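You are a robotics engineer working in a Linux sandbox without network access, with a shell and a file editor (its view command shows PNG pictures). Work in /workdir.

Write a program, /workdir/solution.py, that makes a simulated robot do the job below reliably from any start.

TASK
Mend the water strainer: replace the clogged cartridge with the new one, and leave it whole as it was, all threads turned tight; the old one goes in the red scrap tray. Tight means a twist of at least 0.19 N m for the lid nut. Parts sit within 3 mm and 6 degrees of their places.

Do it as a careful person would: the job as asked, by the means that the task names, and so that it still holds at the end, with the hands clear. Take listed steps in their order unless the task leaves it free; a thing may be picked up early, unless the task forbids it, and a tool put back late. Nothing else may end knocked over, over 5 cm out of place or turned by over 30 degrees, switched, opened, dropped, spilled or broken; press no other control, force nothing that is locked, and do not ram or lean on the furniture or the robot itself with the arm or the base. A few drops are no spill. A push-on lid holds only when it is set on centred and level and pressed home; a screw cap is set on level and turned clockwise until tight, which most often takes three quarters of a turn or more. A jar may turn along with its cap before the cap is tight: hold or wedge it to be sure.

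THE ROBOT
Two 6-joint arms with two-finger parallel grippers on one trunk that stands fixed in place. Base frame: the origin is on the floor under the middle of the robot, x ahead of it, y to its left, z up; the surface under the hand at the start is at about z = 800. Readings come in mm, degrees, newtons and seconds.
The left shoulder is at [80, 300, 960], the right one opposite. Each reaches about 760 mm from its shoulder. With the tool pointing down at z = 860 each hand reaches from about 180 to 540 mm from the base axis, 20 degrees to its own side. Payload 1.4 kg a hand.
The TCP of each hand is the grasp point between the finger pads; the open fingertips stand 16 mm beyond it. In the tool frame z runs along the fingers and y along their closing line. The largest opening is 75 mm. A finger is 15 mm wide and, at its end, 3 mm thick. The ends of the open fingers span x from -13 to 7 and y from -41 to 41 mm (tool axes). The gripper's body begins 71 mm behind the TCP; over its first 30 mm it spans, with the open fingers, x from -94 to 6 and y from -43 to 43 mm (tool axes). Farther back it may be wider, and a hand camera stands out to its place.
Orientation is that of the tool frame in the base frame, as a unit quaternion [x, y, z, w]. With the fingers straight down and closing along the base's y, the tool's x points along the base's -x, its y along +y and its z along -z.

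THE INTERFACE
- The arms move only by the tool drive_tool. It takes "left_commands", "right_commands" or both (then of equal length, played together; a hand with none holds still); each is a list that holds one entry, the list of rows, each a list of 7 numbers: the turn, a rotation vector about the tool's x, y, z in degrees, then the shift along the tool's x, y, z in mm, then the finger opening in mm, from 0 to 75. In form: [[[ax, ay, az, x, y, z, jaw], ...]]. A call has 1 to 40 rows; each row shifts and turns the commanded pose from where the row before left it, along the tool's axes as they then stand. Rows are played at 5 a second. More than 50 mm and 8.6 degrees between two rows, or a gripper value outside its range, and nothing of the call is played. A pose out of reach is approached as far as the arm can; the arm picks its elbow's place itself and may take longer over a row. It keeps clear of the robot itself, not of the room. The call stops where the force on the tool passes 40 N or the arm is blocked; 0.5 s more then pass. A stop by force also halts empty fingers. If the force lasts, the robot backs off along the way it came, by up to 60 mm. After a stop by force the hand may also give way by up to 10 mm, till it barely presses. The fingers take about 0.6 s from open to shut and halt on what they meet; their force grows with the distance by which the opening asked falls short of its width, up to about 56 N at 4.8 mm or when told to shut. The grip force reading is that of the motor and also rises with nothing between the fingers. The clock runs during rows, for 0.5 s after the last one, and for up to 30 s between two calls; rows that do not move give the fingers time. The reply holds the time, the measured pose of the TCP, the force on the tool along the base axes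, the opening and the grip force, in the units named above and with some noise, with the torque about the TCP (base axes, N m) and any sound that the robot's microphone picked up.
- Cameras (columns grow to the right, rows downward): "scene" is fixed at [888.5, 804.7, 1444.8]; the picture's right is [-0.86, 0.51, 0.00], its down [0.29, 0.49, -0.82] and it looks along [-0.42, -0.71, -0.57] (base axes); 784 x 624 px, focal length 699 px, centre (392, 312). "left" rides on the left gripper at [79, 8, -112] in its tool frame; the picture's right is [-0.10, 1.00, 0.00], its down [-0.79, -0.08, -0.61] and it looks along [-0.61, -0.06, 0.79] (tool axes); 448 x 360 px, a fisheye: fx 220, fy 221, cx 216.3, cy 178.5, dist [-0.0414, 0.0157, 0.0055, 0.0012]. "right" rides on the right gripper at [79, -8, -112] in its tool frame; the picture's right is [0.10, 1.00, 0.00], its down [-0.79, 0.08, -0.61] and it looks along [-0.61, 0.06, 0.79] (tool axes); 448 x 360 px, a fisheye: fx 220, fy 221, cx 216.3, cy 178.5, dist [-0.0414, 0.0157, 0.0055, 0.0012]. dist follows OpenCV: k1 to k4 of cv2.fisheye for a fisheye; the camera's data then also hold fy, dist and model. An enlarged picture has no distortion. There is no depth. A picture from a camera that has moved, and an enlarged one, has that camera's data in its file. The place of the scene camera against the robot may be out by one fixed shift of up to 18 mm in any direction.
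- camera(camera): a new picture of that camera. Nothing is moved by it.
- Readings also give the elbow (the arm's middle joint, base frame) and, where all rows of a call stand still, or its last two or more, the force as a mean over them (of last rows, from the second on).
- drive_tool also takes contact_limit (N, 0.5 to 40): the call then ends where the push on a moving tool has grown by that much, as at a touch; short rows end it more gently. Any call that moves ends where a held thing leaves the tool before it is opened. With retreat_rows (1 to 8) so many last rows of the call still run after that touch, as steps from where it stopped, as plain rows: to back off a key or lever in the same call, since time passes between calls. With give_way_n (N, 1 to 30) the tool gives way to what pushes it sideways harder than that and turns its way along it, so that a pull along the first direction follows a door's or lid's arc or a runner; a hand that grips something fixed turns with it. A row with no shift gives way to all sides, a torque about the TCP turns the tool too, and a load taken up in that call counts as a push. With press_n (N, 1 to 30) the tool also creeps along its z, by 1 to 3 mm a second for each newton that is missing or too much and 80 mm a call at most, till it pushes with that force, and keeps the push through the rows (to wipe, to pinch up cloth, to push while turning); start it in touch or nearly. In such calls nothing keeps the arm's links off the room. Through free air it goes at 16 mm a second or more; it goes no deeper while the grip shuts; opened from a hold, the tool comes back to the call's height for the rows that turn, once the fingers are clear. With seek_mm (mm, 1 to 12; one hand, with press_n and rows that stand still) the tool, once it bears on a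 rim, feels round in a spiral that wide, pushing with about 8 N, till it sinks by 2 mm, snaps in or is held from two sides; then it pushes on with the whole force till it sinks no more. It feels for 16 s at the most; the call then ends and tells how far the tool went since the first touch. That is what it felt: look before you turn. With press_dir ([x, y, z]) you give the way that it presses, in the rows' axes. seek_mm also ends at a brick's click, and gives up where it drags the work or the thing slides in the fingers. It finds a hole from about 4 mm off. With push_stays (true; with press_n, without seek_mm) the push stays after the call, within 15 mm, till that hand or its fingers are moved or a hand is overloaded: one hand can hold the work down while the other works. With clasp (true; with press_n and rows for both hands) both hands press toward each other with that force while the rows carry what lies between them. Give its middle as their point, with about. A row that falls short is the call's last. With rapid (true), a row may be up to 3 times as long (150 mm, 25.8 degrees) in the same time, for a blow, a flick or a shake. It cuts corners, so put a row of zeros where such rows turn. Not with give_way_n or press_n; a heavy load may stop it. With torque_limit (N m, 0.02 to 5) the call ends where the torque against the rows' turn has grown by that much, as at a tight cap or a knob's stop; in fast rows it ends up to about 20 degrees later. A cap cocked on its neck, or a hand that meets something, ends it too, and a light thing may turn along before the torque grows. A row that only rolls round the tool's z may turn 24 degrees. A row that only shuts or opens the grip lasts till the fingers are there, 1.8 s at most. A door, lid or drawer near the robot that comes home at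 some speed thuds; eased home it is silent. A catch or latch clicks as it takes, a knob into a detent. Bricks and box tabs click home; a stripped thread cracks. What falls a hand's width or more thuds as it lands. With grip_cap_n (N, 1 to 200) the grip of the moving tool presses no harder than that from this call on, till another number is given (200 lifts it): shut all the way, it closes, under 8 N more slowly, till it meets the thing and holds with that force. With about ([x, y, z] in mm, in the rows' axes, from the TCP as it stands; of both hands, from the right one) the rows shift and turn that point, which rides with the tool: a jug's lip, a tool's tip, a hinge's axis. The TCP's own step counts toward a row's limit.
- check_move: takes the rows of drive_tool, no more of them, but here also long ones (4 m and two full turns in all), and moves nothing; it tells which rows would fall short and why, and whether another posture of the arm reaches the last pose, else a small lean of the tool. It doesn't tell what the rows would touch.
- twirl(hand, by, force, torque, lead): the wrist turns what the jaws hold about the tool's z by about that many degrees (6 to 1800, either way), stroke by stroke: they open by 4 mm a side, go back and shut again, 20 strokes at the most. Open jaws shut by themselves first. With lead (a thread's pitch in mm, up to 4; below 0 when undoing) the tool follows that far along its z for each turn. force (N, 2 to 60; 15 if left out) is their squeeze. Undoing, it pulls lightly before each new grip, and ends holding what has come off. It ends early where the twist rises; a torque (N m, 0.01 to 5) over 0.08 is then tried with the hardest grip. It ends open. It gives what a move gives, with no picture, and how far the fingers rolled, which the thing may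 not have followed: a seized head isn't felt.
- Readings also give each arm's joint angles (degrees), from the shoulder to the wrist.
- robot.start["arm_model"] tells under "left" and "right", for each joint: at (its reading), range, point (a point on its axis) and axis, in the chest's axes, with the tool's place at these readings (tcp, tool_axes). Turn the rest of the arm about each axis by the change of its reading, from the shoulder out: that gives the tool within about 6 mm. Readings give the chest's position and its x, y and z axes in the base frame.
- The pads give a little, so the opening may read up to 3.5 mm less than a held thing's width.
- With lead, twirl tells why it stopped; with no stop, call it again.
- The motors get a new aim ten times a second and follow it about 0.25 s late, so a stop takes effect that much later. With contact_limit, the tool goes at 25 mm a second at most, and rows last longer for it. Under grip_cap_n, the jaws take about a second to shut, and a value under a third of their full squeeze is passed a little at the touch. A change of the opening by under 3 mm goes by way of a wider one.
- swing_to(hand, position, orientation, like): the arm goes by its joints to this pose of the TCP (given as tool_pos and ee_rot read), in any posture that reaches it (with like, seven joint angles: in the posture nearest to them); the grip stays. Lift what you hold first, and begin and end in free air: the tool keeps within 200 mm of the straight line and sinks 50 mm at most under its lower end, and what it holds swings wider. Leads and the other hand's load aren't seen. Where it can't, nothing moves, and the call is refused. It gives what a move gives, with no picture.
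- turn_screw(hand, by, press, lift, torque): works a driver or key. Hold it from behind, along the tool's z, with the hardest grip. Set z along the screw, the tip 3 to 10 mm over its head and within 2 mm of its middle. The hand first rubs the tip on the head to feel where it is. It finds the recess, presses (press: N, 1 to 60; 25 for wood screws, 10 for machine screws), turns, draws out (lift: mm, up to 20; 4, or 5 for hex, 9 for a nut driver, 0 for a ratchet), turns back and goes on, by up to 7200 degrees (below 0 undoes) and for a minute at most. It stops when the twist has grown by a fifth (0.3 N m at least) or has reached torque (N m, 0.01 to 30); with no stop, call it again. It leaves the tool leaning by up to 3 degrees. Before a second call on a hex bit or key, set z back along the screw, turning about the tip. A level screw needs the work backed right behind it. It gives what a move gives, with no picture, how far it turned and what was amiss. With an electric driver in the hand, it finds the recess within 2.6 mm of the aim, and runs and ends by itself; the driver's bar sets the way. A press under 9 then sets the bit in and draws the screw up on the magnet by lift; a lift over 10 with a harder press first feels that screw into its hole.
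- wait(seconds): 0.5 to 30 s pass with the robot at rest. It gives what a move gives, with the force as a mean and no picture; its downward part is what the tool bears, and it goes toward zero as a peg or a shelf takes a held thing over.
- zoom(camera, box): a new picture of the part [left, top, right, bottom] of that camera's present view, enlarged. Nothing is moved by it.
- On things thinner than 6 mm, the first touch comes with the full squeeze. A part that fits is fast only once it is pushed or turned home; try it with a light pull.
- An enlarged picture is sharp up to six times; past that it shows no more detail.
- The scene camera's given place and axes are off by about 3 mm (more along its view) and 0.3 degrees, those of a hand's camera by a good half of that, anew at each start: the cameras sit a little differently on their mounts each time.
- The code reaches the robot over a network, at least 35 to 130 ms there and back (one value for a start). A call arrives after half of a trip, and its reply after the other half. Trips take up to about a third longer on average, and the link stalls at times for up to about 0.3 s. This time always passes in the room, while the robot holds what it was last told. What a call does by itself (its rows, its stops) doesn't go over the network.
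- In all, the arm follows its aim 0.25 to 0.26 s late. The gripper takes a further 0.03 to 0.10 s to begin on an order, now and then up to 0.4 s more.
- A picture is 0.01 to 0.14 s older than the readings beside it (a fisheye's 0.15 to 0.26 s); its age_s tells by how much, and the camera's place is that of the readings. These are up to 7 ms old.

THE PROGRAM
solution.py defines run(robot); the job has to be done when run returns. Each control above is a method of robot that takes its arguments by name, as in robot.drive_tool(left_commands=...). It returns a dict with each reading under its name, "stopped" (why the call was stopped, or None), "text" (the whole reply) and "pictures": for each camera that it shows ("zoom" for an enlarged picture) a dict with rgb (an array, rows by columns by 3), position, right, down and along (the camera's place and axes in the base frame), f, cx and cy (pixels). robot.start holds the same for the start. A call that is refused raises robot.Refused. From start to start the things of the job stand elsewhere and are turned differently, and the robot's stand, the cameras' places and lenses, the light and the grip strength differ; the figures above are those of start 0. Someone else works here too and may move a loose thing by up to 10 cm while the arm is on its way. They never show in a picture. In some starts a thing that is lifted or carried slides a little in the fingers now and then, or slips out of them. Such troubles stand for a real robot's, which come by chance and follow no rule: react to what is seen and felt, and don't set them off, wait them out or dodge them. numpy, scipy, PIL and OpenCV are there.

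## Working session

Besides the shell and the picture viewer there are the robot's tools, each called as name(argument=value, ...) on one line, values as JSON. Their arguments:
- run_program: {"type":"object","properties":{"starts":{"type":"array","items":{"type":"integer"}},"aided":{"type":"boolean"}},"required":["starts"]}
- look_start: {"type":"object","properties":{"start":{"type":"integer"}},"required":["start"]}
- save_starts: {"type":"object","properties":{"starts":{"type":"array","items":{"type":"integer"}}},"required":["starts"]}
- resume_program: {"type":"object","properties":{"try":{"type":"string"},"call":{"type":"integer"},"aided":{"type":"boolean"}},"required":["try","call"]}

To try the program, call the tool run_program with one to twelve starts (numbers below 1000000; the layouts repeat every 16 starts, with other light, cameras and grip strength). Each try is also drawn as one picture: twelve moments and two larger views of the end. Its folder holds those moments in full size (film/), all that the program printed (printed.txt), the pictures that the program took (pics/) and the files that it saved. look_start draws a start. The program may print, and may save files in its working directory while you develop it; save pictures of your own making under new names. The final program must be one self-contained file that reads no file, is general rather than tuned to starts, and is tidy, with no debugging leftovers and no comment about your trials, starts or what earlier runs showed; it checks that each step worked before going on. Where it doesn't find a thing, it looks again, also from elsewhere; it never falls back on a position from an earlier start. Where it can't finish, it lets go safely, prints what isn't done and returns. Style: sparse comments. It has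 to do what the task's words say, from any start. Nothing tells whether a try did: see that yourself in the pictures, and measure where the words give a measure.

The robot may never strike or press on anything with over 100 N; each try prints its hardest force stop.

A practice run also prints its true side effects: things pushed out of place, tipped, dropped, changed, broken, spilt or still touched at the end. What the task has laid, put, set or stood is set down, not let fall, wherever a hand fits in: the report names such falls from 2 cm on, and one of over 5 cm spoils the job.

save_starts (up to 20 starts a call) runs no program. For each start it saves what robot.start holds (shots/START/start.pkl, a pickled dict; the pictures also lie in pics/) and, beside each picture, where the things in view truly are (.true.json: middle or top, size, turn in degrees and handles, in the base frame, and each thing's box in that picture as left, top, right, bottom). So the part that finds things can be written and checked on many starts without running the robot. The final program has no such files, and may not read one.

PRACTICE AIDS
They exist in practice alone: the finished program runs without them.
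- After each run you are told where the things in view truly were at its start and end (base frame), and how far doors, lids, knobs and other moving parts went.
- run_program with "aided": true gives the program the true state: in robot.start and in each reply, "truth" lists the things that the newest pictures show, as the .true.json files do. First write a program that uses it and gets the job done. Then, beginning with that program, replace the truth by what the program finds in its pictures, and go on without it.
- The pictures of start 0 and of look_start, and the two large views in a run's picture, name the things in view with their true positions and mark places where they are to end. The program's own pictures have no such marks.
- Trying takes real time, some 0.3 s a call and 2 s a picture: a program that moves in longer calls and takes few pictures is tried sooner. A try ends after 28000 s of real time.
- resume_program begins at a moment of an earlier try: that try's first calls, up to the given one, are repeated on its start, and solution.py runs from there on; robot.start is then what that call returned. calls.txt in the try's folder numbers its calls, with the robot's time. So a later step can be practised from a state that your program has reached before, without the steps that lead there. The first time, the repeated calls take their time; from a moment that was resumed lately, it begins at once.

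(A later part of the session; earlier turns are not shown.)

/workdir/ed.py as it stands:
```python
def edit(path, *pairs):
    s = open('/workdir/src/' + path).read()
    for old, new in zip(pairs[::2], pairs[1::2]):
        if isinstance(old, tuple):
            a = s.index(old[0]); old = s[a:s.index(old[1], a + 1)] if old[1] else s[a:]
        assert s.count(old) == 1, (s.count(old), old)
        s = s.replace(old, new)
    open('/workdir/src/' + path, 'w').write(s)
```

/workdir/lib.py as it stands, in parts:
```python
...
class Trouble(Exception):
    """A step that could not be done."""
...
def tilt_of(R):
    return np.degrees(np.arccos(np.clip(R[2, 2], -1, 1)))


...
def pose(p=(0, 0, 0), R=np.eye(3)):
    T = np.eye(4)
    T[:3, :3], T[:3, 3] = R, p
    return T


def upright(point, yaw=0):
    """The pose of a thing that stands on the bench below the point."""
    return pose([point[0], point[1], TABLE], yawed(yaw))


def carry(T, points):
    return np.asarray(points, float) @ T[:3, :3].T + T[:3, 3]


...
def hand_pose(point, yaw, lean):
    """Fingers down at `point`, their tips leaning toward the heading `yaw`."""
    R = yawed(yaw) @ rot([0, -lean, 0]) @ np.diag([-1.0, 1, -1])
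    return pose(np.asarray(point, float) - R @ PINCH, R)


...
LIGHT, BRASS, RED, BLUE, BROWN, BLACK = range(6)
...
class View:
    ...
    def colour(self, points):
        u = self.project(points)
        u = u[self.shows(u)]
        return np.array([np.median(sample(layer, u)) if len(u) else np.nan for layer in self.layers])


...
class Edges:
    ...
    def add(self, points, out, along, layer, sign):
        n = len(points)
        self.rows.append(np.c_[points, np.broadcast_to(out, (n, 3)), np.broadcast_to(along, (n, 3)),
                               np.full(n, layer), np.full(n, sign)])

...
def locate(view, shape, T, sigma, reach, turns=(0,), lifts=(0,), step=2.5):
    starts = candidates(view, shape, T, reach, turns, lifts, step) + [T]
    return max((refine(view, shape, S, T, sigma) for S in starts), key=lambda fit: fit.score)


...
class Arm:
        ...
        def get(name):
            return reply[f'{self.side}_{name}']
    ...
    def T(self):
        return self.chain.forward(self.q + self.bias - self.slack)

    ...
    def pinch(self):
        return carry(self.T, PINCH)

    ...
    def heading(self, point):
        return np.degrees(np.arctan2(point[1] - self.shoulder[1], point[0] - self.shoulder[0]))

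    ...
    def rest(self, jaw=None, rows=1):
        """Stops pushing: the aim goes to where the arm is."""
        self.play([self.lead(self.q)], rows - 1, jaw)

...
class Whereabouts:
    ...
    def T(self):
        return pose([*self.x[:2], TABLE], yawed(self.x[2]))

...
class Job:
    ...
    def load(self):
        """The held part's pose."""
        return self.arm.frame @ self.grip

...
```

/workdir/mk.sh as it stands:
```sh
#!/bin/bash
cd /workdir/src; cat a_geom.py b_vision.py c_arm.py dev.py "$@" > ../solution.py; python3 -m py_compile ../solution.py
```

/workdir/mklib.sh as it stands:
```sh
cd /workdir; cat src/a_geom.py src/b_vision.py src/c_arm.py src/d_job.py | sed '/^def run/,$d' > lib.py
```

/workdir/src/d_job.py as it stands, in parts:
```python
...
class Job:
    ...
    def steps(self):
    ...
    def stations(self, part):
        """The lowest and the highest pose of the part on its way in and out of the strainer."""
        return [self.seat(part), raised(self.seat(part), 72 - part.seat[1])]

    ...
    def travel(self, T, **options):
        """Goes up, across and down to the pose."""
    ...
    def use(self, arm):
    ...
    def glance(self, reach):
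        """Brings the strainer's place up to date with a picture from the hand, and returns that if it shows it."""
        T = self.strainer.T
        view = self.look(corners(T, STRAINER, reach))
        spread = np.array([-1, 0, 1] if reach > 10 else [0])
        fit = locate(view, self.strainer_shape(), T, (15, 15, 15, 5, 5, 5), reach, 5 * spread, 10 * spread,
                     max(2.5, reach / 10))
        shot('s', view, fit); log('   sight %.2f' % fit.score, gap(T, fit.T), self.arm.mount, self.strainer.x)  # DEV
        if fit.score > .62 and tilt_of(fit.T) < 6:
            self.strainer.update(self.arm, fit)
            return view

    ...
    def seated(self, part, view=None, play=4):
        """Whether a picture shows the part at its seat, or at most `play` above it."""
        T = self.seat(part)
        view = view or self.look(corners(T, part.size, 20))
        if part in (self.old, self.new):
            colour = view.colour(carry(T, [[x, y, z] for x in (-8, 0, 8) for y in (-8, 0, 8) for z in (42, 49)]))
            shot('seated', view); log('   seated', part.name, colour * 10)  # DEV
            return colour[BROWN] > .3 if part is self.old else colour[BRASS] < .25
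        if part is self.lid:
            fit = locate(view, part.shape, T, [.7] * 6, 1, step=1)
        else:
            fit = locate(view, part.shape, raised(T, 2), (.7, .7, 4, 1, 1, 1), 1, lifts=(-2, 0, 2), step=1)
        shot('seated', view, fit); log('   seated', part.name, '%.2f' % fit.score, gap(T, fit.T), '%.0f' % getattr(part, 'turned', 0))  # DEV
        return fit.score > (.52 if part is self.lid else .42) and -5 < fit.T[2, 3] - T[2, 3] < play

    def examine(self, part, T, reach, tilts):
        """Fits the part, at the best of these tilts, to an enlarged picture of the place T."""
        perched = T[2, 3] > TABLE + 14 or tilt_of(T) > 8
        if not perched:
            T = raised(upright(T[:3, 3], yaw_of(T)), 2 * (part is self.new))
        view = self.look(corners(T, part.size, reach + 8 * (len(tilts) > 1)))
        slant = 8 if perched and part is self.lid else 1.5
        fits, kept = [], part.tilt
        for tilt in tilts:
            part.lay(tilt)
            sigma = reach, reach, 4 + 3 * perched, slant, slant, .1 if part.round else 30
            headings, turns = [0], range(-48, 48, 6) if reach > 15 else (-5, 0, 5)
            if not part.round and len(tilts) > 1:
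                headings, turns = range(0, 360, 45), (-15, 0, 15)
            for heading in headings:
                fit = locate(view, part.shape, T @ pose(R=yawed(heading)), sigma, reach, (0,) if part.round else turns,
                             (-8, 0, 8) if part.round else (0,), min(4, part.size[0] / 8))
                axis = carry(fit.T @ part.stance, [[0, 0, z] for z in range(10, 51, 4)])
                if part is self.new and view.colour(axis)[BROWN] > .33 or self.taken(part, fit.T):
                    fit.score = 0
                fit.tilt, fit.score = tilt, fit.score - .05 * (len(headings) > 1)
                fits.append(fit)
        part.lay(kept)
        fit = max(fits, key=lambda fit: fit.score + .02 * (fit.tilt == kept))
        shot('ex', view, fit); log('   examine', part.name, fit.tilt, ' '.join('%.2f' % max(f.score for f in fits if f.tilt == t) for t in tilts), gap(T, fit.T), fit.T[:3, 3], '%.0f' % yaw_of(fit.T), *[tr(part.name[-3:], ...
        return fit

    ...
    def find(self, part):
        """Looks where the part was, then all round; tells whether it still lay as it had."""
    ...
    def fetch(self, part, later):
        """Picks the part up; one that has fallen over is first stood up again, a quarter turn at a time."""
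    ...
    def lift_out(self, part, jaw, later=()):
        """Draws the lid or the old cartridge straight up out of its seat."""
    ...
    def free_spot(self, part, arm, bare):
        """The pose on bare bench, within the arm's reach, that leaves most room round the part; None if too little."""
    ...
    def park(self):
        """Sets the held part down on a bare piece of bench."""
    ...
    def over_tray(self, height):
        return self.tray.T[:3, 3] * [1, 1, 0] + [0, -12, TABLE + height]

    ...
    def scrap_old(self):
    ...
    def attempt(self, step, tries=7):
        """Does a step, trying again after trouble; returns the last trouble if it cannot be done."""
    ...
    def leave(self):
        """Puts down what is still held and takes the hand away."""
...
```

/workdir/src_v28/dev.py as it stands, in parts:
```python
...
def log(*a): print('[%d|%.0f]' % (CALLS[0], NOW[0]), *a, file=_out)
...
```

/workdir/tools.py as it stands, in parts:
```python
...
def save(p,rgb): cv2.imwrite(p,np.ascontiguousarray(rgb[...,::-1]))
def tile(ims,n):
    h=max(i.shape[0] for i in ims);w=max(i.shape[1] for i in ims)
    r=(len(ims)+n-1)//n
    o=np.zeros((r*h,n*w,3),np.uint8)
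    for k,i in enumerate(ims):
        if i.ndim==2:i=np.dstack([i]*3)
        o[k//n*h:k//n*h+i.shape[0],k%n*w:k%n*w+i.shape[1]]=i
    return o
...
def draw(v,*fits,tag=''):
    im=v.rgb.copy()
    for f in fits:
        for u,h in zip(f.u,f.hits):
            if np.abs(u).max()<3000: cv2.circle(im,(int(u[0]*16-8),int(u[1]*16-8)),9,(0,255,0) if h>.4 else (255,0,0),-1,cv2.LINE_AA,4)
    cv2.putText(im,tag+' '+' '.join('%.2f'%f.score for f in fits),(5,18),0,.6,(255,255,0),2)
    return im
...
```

View /workdir/v/a.png

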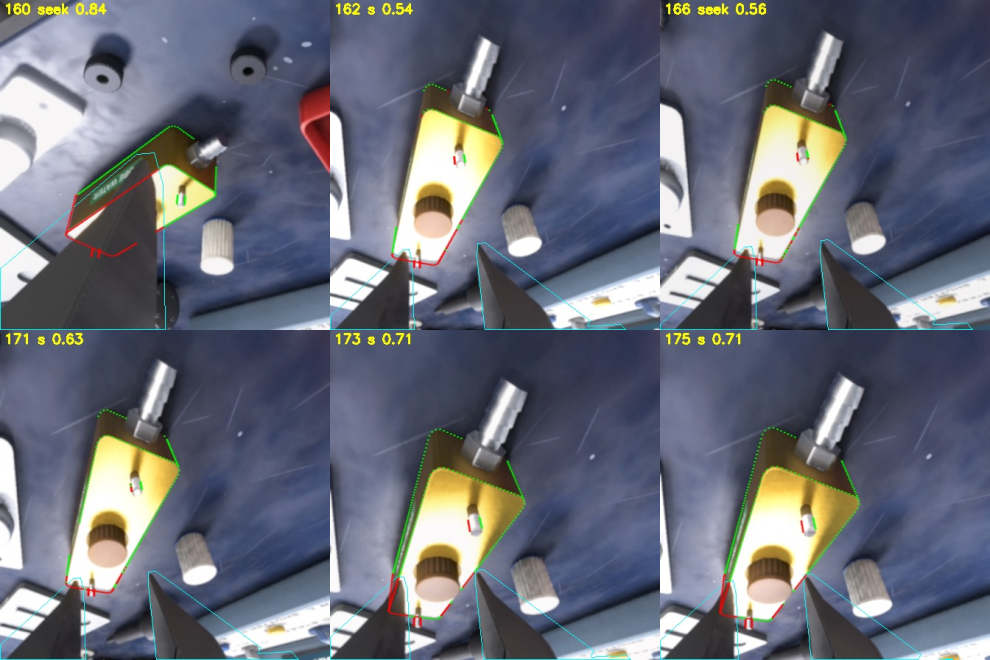

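```bash
cd /workdir; python3 - <<'E'
from ed import edit
edit('d_job.py', "        if fit.score > .62 and tilt_of(fit.T) < 6:", "        if fit.score > (.48 if reach > 30 else .62) and tilt_of(fit.T) < 6:")
E
for s in 51 53 62; do echo "== $s"; grep -B5 -A2 "STOP.*left the tool" runs/027_start$s/out.txt | grep -v "nudge\|^t:" | cut -c1-165 | head -20; done
```

```text
== 51
[167|287] drawn 15.311014979783636 [ 5.2  2.2 -0.1]
[167|287] lift 15.311014979783636 [ 5.2  2.2 -0.1]
[167|287] spot a nut [ 377.5 -170. ] -92 43
[170|293] spot a nut [ 377.5 -170. ] -92 43
[171|293]    held a nut 0.88 [ 0.7  0.5 -1.  -1.1 -0.4  0. ] tilt 1.2 23.9 1
[172|296] STOP stopped in row 12 (right hand): the held thing left the tool; the commanded pose is now the measured one t: 296.3
left_tool_pos: [231.2, 299.0, 1009.1]
left_ee_rot: [-0.008, 0.996, -0.004, 0.093]
== 53
[87|134]    examine the new cartridge 90 0.91 [ 0.  -0.3 -1.4 -0.7  0.5 -0.1] [319.5 -24.2 800.6] -35
[87|134]    settle [ 0.8  0.1 -2.7]
[88|136] grasp the new cartridge 30.2 [-0.5 -0.7  0.2]
[89|138] spot the new cartridge 18 [ 287.5 -340. ] -50 False
[91|144] spot the new cartridge 18 [ 287.5 -340. ] -50 False
[92|147] STOP stopped in row 11 (right hand): the held thing left the tool; the commanded pose is now the measured one t: 147.0
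left_tool_pos: [229.9, 300.1, 1008.2]
left_ee_rot: [0.0, 0.996, -0.002, 0.091]
== 62
[176|307] drawn 16.525504845881642 [ 3.6  2.  -1.2]
[176|307] lift 16.525504845881642 [ 3.6  2.  -1.2]
[176|307] spot a nut [252.5 -45. ] -107 43
[179|312] spot a nut [252.5 -45. ] -107 43
[180|312]    held a nut 0.89 [ 0.6  0.9 -0.2  0.1 -0.8  0. ] tilt 0.5 23.7 1
[181|315] STOP stopped in row 9 (right hand): the held thing left the tool; the commanded pose is now the measured one t: 314.9
left_tool_pos: [231.1, 301.0, 1008.1]
left_ee_rot: [0.001, 0.996, -0.005, 0.092]
```

```bash
cd /workdir; awk -F'[][|]' '$2>=92 && $2<=135' runs/027_start53/out.txt | grep -v "nudge\|sight" | cut -c1-150 | head -32
```

```text
[92|147] STOP stopped in row 11 (right hand): the held thing left the tool; the commanded pose is now the measured one t: 147.0
[92|147] TROUBLE Trouble('a move was stopped') play:693 < drive:707 < move:719 < set_down:1450 < park:1518 < fetch:1412 < f:1889
[92|147] LOST the new cartridge [ 276.  -328.5  824.7] artridge [302, -360, 828] y-139 t19 | lid nut [455, 145, 858] y-103 t0 | lid nut [430, 36, 858]
[99|154] seek 0.78 [441.1  90.  795.2] -102.5 0.5 ner body [443, 91, 830] y-103 t0
[99|154] choose right 25 11.9 4
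[99|154] pick the new cartridge 0 25 -75
[101|160]    examine the new cartridge 0 0.06 0.07 0.07 [-1.9  0.2 -0.1  0.  -0.1  0. ] [ 274.1 -328.3  801.9] -150 artridge [310, -372, 825] y-110 t0
[103|160]    examine the new cartridge 0 0.87 0.35 0.54 [-1.   4.3  1.8 -0.5  1.1  0. ] [ 301.5 -373.2  803.8] -0 artridge [310, -372, 825] y-110 t0 |
[103|160] FOUND the new cartridge 0 [ 301.5 -373.2  803.8] -0 artridge [310, -372, 825] y-110 t0 | lid nut [455, 145, 858] y-103 t0 | lid nut [430, 36
[103|160] choose right 25 11.9 4
[103|160] pick the new cartridge 0 25 -45
[105|163]    examine the new cartridge 90 0.00 0.12 0.00 [  5.6   7.   -0.2   0.   -0.  -44.1] [ 307.1 -366.2  801.8] -44 artridge [310, -372, 825] y-
[107|163]    examine the new cartridge 90 0.00 0.21 0.00 [ 15.4  -8.4   1.5   0.1   0.  -13.8] [ 320.4 -385.9  803.5] -14 artridge [310, -372, 825] y-
[108|163]    examine the new cartridge 0 0.28 0.10 0.13 [-2.  -0.3  1.9 -0.   0.1  0. ] [ 428.  -365.3  803.9] -0 artridge [310, -372, 825] y-110 t0 |
[109|163]    examine the new cartridge 0 0.28 0.16 0.09 [-1.2 -0.9  1.2 -0.   0.1  0. ] [ 456.3 -310.9  803.2] -0 artridge [310, -372, 825] y-110 t0 |
[110|163]    examine the new cartridge 0 0.00 0.00 0.00 [ 2.5 -2.6  0.4  0.   0.2 -0. ] [ 195.  -372.6  802.4] 0 artridge [310, -372, 825] y-110 t0 | 
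[111|163]    examine the new cartridge 90 0.00 0.25 0.14 [  1.8  12.6  -0.8   0.   -0.  -20.4] [ 326.8 -397.4  801.2] -20 artridge [310, -372, 825] y-
[112|163]    examine the new cartridge 180 0.21 0.00 0.24 [  2.4 -17.    0.3   0.3   0.6   0. ] [ 179.9 -417.   802.3] 0 artridge [310, -372, 825] y-1
[113|163]    examine the new cartridge 180 0.14 0.09 0.17 [-5.2 -2.2 -0.1 -0.2  0.2  0. ] [ 319.8 -347.2  801.9] -0 artridge [310, -372, 825] y-110 t0
[114|163]    examine the new cartridge 0 0.17 0.14 0.12 [ 8.7 -9.5  0.9 -0.2  0.3  0. ] [ 313.7 -339.5  802.9] -0 artridge [310, -372, 825] y-110 t0 |
[115|171]    SLOW 15 7.5 [ 45.8  -8.8 108.9  61.3 100.6  32.9]
[118|171]    examine the new cartridge 0 0.19 0.09 0.09 [12.6 -6.3  2.3  0.1  0.2  0. ] [ 447.6 -361.3  804.3] 0 artridge [310, -372, 825] y-110 t0 | 
[119|171]    examine the new cartridge 0 0.10 0.09 0.07 [15.7 15.2  0.5 -0.   0.   0. ] [ 440.7 -402.3  802.5] 0 artridge [310, -372, 825] y-110 t0 | 
[120|171]    examine the new cartridge 0 0.23 0.12 0.06 [14.1 -2.   2.   0.1  0.2 -0. ] [ 479.1 -297.   804. ] 0 artridge [310, -372, 825] y-110 t0 | 
[121|171]    examine the new cartridge 90 0.15 0.30 0.09 [16.3  0.8  0.9  0.1  0.   5. ] [ 321.3 -244.2  802.9] 5 artridge [310, -372, 825] y-110 t0 |
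[122|171]    examine the new cartridge 90 0.15 0.34 0.15 [  8.4   3.8   0.7  -0.   -0.  -85. ] [ 338.4 -258.7  802.7] -85 artridge [310, -372, 825] y-
[123|171]    examine the new cartridge 0 0.16 0.12 0.18 [-5.  -3.7 -0.1 -0.3  0.4  0. ] [ 317.5 -343.7  801.9] -0 artridge [310, -372, 825] y-110 t0 |
[124|171]    examine the new cartridge 0 0.00 0.00 0.00 [  3.6 -13.2   3.2   0.1  -0.1   0. ] [ 486.1 -398.2  805.2] -0 artridge [310, -372, 825] y-11
[125|171]    examine the new cartridge 0 0.00 0.00 0.00 [13.6 -2.1  1.3  0.1 -0.   0. ] [ 481.1 -462.1  803.3] 0 artridge [310, -372, 825] y-110 t0 | 
[126|177]    SLOW 9 6.3 [  8.4 -24.5 121.   61.4  92.1   7.3]
[129|177]    examine the new cartridge 0 0.81 0.42 0.00 [-4.5  1.7  2.6 -0.3  0.8 -0. ] [ 303.  -375.8  804.6] -0 artridge [310, -372, 825] y-110 t0 |
[129|177] FOUND the new cartridge 0 [ 303.  -375.8  804.6] -0 artridge [310, -372, 825] y-110 t0 | lid nut [455, 145, 858] y-103 t0 | lid nut [430, 36
```

```bash
cd /workdir; cat > t42.py <<'E'
import glob,pickle,re,numpy as np
from tools import *
from lib import *
np.set_printoptions(precision=2,suppress=True,linewidth=200)
rows={'new':[],'old':[]}; ims=[]
for run in glob.glob('/workdir/runs/029*')+glob.glob('/workdir/runs/027*'):
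    txt=open(run+'/out.txt').read()
    calls={int(m.group(1)) for m in re.finditer(r'\[(\d+)\|\d+\]\s+examine the new cartridge (0|90 0.00) ',txt)}
    k=0
    for f in sorted(glob.glob(run+'/dbg/*_ex.pkl')):
        if int(f.split('/')[-1].split('_')[1]) not in calls: continue
        d,Ts,tr=pickle.load(open(f,'rb')); o=tr.get('new cartridge')
        if o is None or o['tilt']>5 or np.linalg.norm(Ts[0][:2,3]-o['centre'][:2])>22 or k>7: continue
        k+=1; v=load(run,f.split('/')[-1][:-4])[0]
        fit=locate(v,new_shape,upright(Ts[0][:3,3]),(14,14,4,1.5,1.5,.1),14,(0,),(-8,0,8),2)
        if fit.score<.5: continue
        c=v.colour(carry(fit.T,[[0,0,z] for z in range(10,51,4)])); rows['new'].append(c)
        if c[BROWN]>.25: ims.append(draw(v,tag='%s %.2f %.2f'%(run[-7:],c[BROWN],c[LIGHT])))
    for f in sorted(glob.glob(run+'/dbg/*_held.pkl')):
        if re.search(r'\[%s\|\d+\]\s+held the old'%f.split('/')[-1].split('_')[1],txt):
            v=load(run,f.split('/')[-1][:-4])[0]; rows['old'].append(v.colour(carry(v.Ts[0],[[0,0,z] for z in range(10,51,4)])))
for k,r in rows.items(): print(k,len(r)); print(np.nanpercentile(r,[0,5,50,95,100],axis=0).T[:5])
save('v/a.png',tile([cv2.resize(i,(220,220),interpolation=cv2.INTER_AREA) for i in ims[:10]],5))
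E
python3 t42.py
```

```text
new 124
[[ 5.97  6.23  6.58  6.7   6.7 ]
 [-0.05 -0.    0.11  0.24  0.39]
 [-0.02 -0.    0.05  0.15  0.2 ]
 [-0.29 -0.19 -0.09  0.    0.03]
 [ 0.    0.    0.    0.18  0.4 ]]
old 24
[[ 5.14  5.31  5.64  5.9   5.95]
 [ 0.68  0.71  0.82  0.98  1.  ]
 [ 0.44  0.46  0.53  0.63  0.64]
 [-0.82 -0.81 -0.68 -0.59 -0.56]
 [ 0.6   0.6   0.6   0.6   0.6 ]]
```

View /workdir/v/a.png

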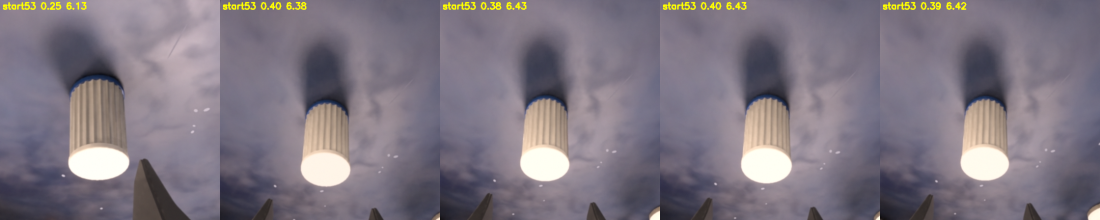

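```bash
cd /workdir; grep -h "seated the new\|seated the old" runs/029*/out.txt runs/025*/out.txt runs/023*/out.txt 2>/dev/null | cut -c10-90; grep -h "scrapped" runs/029*/out.txt | awk '{printf "%d ", $3}'; echo; grep -h "held the old" runs/029*/out.txt | awk '{printf "%s ", $6}'; echo;  grep -h "held the new" runs/029*/out.txt | awk '{printf "%s ", $6}'; echo; grep -h "held the lid" runs/029*/out.txt | awk '{printf "%s ", $5}'; echo; for p in "the lid" "the tray" "the new cartridge"; do grep -h "examine $p" runs/029*/out.txt | sed "s/.*examine $p//" | awk '{print $2}' | sort -n | awk '$1>.3 && $1<.72' | tr '\n' ' '; echo; done
```

```text
    seated the new cartridge [66.4 -0.1 -0.1  0.1  0. ]
    seated the new cartridge [67. -0. -0.  0.  0.]
    seated the new cartridge [67. -0.  0. -0.  0.]
    seated the new cartridge [66.8  0.5  0.2 -0.4  0. ]
    seated the new cartridge [66.7  0.4  0.1 -0.3  0. ]
    seated the new cartridge [67. -0. -0.  0.  0.]
    seated the new cartridge [66.8 -0.5 -0.4  0.4  0. ]
    seated the new cartridge [65.8  0.3  0.1 -0.2  0. ]
    seated the new cartridge [67.  0.  0. -0.  0.]
    seated the new cartridge [66.8 -0.4 -0.2  0.3  0. ]
    seated the new cartridge [66.1 -0.2 -0.1  0.2  0. ]
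    seated the new cartridge [66.2  0.4  0.3 -0.4  0. ]
2012 1756 1825 1881 1881 1993 1906 1956 1875 2175 2193 2000 
0.88 0.97 0.89 0.97 0.87 0.97 0.89 0.94 0.89 0.97 0.93 0.96 0.84 0.96 0.88 0.96 0.89 0.97 0.64 0.96 0.92 0.96 0.91 0.97 
0.92 0.83 0.93 0.92 0.90 0.93 0.95 0.86 0.86 0.94 0.91 0.95 
0.91 0.82 0.92 0.87 0.79 0.87 0.87 0.87 0.80 0.71 0.81 0.90 0.90 0.90 0.88 0.79 0.93 0.93 0.94 0.91 0.92 0.88 0.93 0.88 0.82 0.80 0.87 0.86 0.74 0.90 0.91 0.84 0.92 0.78 0.56 0.83 0.89 0.83 0.88 0.90 0.91 0.91 0.90 0.90 0.90 


0.39 0.59 0.66 0.67 
```

```bash
cd /workdir; python3 - <<'E'
from ed import edit
edit('d_job.py', "view.colour(axis)[BROWN] > .33", "view.colour(axis)[RED] > .33", "else colour[BRASS] < .25", "else colour[BRASS] < .4")
E
cat > src/e_x7.py <<'E'

def dev_steps(job, steps):
    rng = np.random.default_rng(int(abs(job.right.read[0, 3]) * 100))
    nut, new, lid, old = job.nuts[0], job.new, job.lid, job.old
    gone = set()
    def state(part): return tr({new: 'new c', lid: 'r lid', old: 'clog'}.get(part, 'nuts'))
    def once(f):
        def g():
            if not done: done.append(1); f()
        done = []
        return g
    def let_fall(part, most):
        arm = job.arm
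        T = job.free_spot(part, arm, job.bare); p = arm.pinch if T is None else np.r_[T[:2, 3], arm.pinch[2]]
        job.travel(hand_pose(p, arm.heading(p) + rng.uniform(-50, 50), rng.uniform(most / 2, most)))
        arm.rest(70, 3); arm.rest(rows=5)
        raise Trouble('let fall')
    def trial(part, most):
        def drop():
            job.fetch(part, job.stations(part)); let_fall(part, most)
        drop = once(drop)
        def both():
            drop(); job.fetch(part, job.stations(part)); job.park(); job.find(part)
        def f():
            if part in gone: return
            t = NOW[0]; trouble = job.attempt(both, 6)
            log('FAILED' if trouble else 'RESTORED', part.name, part.tilt, '%.0f s' % (NOW[0] - t), state(part))
            if trouble: gone.add(part); job.leave(); job.use(job.right)
        return ('drop ' + part.name, f)
    def drop_old():
        job.lift_out(old, 54, [pose(job.over_tray(z)) for z in (3, 55)]); let_fall(old, 45)
    drop_old = once(drop_old)
    def scrap(): drop_old(); job.scrap_old()
    return (steps[:3] + [trial(nut, 55) for _ in range(3)] + [trial(new, 45)] + steps[3:5] + [trial(lid, 35)] +
            [('scrap', scrap)])
E
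./mk.sh d_job.py e_x7.py; (timeout 560 python3 mock.py 3 > /tmp/m3.txt 2>&1); tail -n 3 /tmp/m3.txt | cut -c1-200; grep "TROUBLE\|RESTORED\|FAILED\|=====" /tmp/mock/3/out.txt | cut -c1-140
```

```text
FALL old 54.489799122728186
The strainer is mended.
3 t 594 calls 434 leaflet 7 {} {'lid': [-9.0, -98.0, 0.0], 'old': [13.0, -1.0, 4.0], 'new': [182.0, 79.0, 0.0], 1: [116.0, -84.0, 0.0], -1: [-127.0, -139.0, 0.0]} troubles 11
[0|0] ===== raise the hands
[2|3] ===== find the parts
[25|20] ===== take off the first nut
[83|137] ===== drop a nut
[94|151] TROUBLE Trouble('let fall') let_fall:1886 < drop:1889 < g:1878 < both:1892
[116|175] RESTORED a nut 0 38 s 
[116|175] ===== drop a nut
[127|190] TROUBLE Trouble('let fall') let_fall:1886 < drop:1889 < g:1878 < both:1892
[149|214] RESTORED a nut 0 39 s 
[149|214] ===== drop a nut
[160|228] TROUBLE Trouble('let fall') let_fall:1886 < drop:1889 < g:1878 < both:1892
[182|252] RESTORED a nut 0 38 s 
[182|252] ===== drop the new cartridge
[191|261] TROUBLE Trouble('the fingers missed the new cartridge') shut_on:1345 < pick:1416 < fetch:1429 < drop:1889 < g:1878 < both:1892
[205|275] TROUBLE Trouble('the fingers missed the new cartridge') shut_on:1345 < pick:1416 < fetch:1429 < both:1892
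[219|290] TROUBLE Trouble('the fingers missed the new cartridge') shut_on:1345 < pick:1416 < fetch:1429 < both:1892
[233|305] TROUBLE Trouble('the fingers missed the new cartridge') shut_on:1345 < pick:1416 < fetch:1429 < both:1892
[247|319] TROUBLE Trouble('the fingers missed the new cartridge') shut_on:1345 < pick:1416 < fetch:1429 < both:1892
[261|334] TROUBLE Trouble('the fingers missed the new cartridge') shut_on:1345 < pick:1416 < fetch:1429 < both:1892
[261|334] FAILED the new cartridge 0 82 s 
[264|339] ===== take off the second nut
[331|464] ===== take off the lid
[353|493] ===== drop the lid
[366|509] TROUBLE Trouble('let fall') let_fall:1886 < drop:1889 < g:1878 < both:1892
[390|535] RESTORED the lid 0 42 s 
[390|535] ===== scrap
[409|562] TROUBLE Trouble('let fall') let_fall:1886 < drop_old:1900 < g:1878 < scrap:1902
```

```bash
cd /workdir; awk -F'[][|]' '$2>=182 && $2<=205' /tmp/mock/3/out.txt | cut -c1-150; grep -n "def grasp" -A22 mock.py | head -50; head -c 600 /tmp/m3.txt
```

```text
[182|252]    examine a nut 0 0.98 [-0.5 -0.5 -0.1  0.1 -0.1  0. ] [ 361.3 -154.2  799.9] 26
[182|252] RESTORED a nut 0 38 s 
[182|252] ===== drop the new cartridge
[182|252] choose right 10 15.4 4
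[182|252] pick the new cartridge 0 10 -0
[184|254]    examine the new cartridge 0 0.82 [ 9.9  2.7 -0.3  0.   0.2  0. ] [ 522.2 -217.3  801.7] 0
[186|256]    examine the new cartridge 0 0.82 [-0.3 -2.7 -0.7  0.   0.4 -0. ] [ 521.9 -220.   801.3] 0
[188|258]    examine the new cartridge 0 0.82 [ 0.3  2.7 -0.9  0.1  0.3 -0. ] [ 522.2 -217.3  801.1] 0
[188|258]    settle [ 0.2  2.7 -1.2]
[189|260]    nudge [ -1.5 -11.5   0. ] [  0.    0.    0.   -1.6 -11.6   0. ] [9.3 6.  7.1] [-9.4 -6.  -7.1]
[190|260]    examine the new cartridge 0 0.82 [ 0.2 -1.  -0.9 -0.1  0.2 -0. ] [ 522.4 -218.3  801.1] -0
[190|260]    settle [ 0.1 -0.8 -1.3]
[191|261] grasp the new cartridge 0.0 [0 0 0]
[191|261] TROUBLE Trouble('the fingers missed the new cartridge') shut_on:1345 < pick:1416 < fetch:1429 < drop:1889 < g:1878 < both:1892
[195|264] seek 0.59 [400.6 -80.8 795.9] 0.5 0.8 
[198|267] seek 0.96 [442.5 -38.3 801.1] -89.5 0.4 
[198|267] choose right 10 15.5 4
[198|267] pick the new cartridge 0 10 0
[200|271]    examine the new cartridge 0 0.82 [-0.1 -0.2 -0.5 -0.2  0.3  0. ] [ 522.3 -218.5  801.5] -0
[202|272]    examine the new cartridge 0 0.82 [-0.4 -0.1 -0.4 -0.2  0.3 -0. ] [ 521.9 -218.6  801.6] -0
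[204|274]    examine the new cartridge 0 0.81 [ 0.2  0.1 -0.9 -0.2  0.3 -0. ] [ 522.  -218.5  801.1] -0
[204|274]    settle [ 0.2 -0.1 -1.6]
[205|275] grasp the new cartridge 0.0 [0 0 0]
[205|275] TROUBLE Trouble('the fingers missed the new cartridge') shut_on:1345 < pick:1416 < fetch:1429 < both:1892
FALL 1 78.914311462157
FALL 1 81.16460480427895
FALL 1 80.14853455527395
FALL lid 92.65119846609286
FALL old 54.489799122728186
The strainer is mended.
3 t 594 calls 434 leaflet 7 {} {'lid': [-9.0, -98.0, 0.0], 'old': [13.0, -1.0, 4.0], 'new': [182.0, 79.0, 0.0], 1: [116.0, -84.0, 0.0], -1: [-127.0, -139.0, 0.0]} troubles 11
```

```bash
cd /workdir; grep -n "held" mock.py | head -30
```

```text
(no output)
```

```bash
cd /workdir; grep -n "def \|FALL" mock.py | head -30; grep -n "hold" mock.py | head -20 | cut -c1-260
```

```text
11:    def __init__(s):
13:        def P(n,z): o=tr[n]; return pose([*o['centre'][:2],z],yawed(o['yaw']))
21:    def support(s,k,T):
27:    def reply(s):
32:    def swing_to(s,hand,position,orientation,like=None):
34:    def drive_tool(s,rapid=False,grip_cap_n=None,torque_limit=None,**k):
46:                    if T[2,3]-z>4: print('FALL',k,T[2,3]-z)
85:    def picture(s,side,box=None):
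94:        def poly(P,col,hull=True):
99:        def prism(T,sol,side,top):
105:        def studs(z):
108:        def key(k): return s.parts[k][2,3]+{'old':-30,'new':-30}.get(k,0)*(s.parts[k][2,3]<842)
122:    def camera(s,camera): return s.picture(camera)
123:    def zoom(s,camera,box):
```

```bash
cd /workdir; sed -n 34,84p mock.py | cut -c1-220
```

```text
    def drive_tool(s,rapid=False,grip_cap_n=None,torque_limit=None,**k):
        (key,(rows,)),=k.items(); a=s.A[key.split('_')[0]]; assert len(rows)<=40; a.cap=grip_cap_n or a.cap; text=''
        W={'lid':(18,43.8),'old':(45,31),'new':(45,31),1:(11,23.5),-1:(11,23.5)}
        for r in rows:
            assert 0<=r[6]<=75 and np.linalg.norm(r[3:6])<=50*(1+2*rapid) and np.linalg.norm(r[:3])<=8.6*(1+2*rapid)
            a.cmd=a.cmd@pose(r[3:6],rot(r[:3])); aim=a.chain.inverse(a.cmd,a.q); s.t+=.2
            if aim is None or (aim<a.chain.low).any() or (aim>a.chain.high).any(): print('OUT OF REACH',aim); text='out of reach'; continue
            before=a.T; q0=a.q; a.q=np.clip(a.q,aim-FRICTION*1.1,aim+FRICTION*1.1); a.tz=0
            if a.part is not None and r[6]>W[a.part][1]:
                T=s.parts[a.part]; k=a.part
                if k not in s.thread:
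                    z=s.support(k,T); p=carry(inv(s.B),T[:3,3])
                    if T[2,3]-z>4: print('FALL',k,T[2,3]-z)
                    s.parts[k]=pose([*T[:2,3],z],yawed(yaw_of(T)))
                    if z==854: s.thread[k]=[np.sign(p[0]),1440.]; s.parts[k]=s.B@pose([56*np.sign(p[0]),0,54])
                    if z in(842,808): s.parts[k]=raised(s.B,z-800)
                a.part=None
            if a.part is None and r[6]==0:
                for k,T in s.parts.items():
                    if np.linalg.norm(carry(T,[0,0,W[k][0]])-a.pinch)<6.5 and not(k in('old','new') and np.linalg.norm(gap(s.parts['lid'],raised(s.B,42))[:3])<5): a.part=k; a.grip=inv(a.T)@T
            a.width=r[6] if a.part is None else W[a.part][1]
            k=a.part
            if k in s.thread:
                th=s.thread[k]; d=wrap(yaw_of(a.T)-yaw_of(before)); lim=-10-(min(a.cap,56)/56*.6)/.02; th[1]=min(max(th[1]+d,min(lim,th[1])),1440)
                if d<=.05: a.tz=.06+max(0,-10-th[1])*.02
                s.parts[k]=s.B@pose([56*th[0],0,50+max(0,th[1])/360])
                if a.pinch[2]-(s.parts[k][2,3]+12)>4:
                    if th[1]>=1440: del s.thread[k]; a.grip=inv(before)@pose(s.parts[k][:3,3])
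                    else: a.q[1:3]=q0[1:3]
                elif a.pinch[2]<s.parts[k][2,3]+9: a.q[1:3]=q0[1:3]
            elif k is not None:
                for _ in range(2):
                    T=a.T@a.grip; z=s.support(k,T)
                    if T[2,3]<z: a.q[1]+=(z-T[2,3])/a.levers(T[:3,3])[2,1]
                s.parts[k]=a.T@a.grip
            if a.part is not None and a.part not in s.thread and s.slips.get(a.part,0)>0 and rng.random()<.06:
                k=a.part; T=s.parts[k]; p=carry(inv(s.B),T[:3,3])
                if T[2,3]>830 and (abs(p[0])>150 or abs(p[1])>70) and (k=='old' or np.linalg.norm(T[:2,3]-s.tray[:2,3])>110):
                    s.slips[k]-=1; s.parts[k]=pose([*(T[:2,3]+rng.normal(0,10,2)),s.support(k,T)],yawed(yaw_of(T)+rng.normal(0,15))); a.part=None; a.width=0; print('SLIP',k,S.CALLS[0])
                    a.cmd=a.chain.forward(a.q); r=s.reply(); r['stopped']='left the tool'; return r
            for k,T in s.parts.items():
                if s.moves.get(k,0)>0 and a.part is None and T[2,3]<803 and np.linalg.norm(T[:2,3]-a.pinch[:2])<120 and rng.random()<.02:
                    S2=shifted(T,[*rng.uniform(-70,70,2),0]); p=carry(inv(s.B),S2[:3,3]); m=60*(k=='lid')
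                    if S2[0,3]>250+m and(abs(p[0])>120+m or abs(p[1])>50+m) and np.linalg.norm(S2[:2,3]-s.tray[:2,3])>100+m and all(np.linalg.norm(S2[:2,3]-O[:2,3])>40+60*('lid' in(k,j)) for j,O in s.parts.items() if j!=
                        s.moves[k]-=1; s.parts[k]=S2; print('MOVE',k,S.CALLS[0])
            if a.side=='left':
                H=carry(a.T,[[x,y,z] for x,y,z in[(0,41,16),(0,-41,16),(-94,70,-71),(-94,-70,-71),(6,70,-71),(6,-70,-71),(100,25,-112),(100,-25,-112),(-140,0,-230)]])
                L=s.tr.get('strainer leaflet')
                if L and s.t>12:
                    d=np.max([s.tray[1,3]+78-H[:,1],L['centre'][0]-96+np.maximum(H[:,2]-800,0)*.505-H[:,0],H[:,2]-1065],0).min(); s.worst=min(s.worst,d)
        s.t+=.6; r=s.reply(); r['text']=text; return r
```

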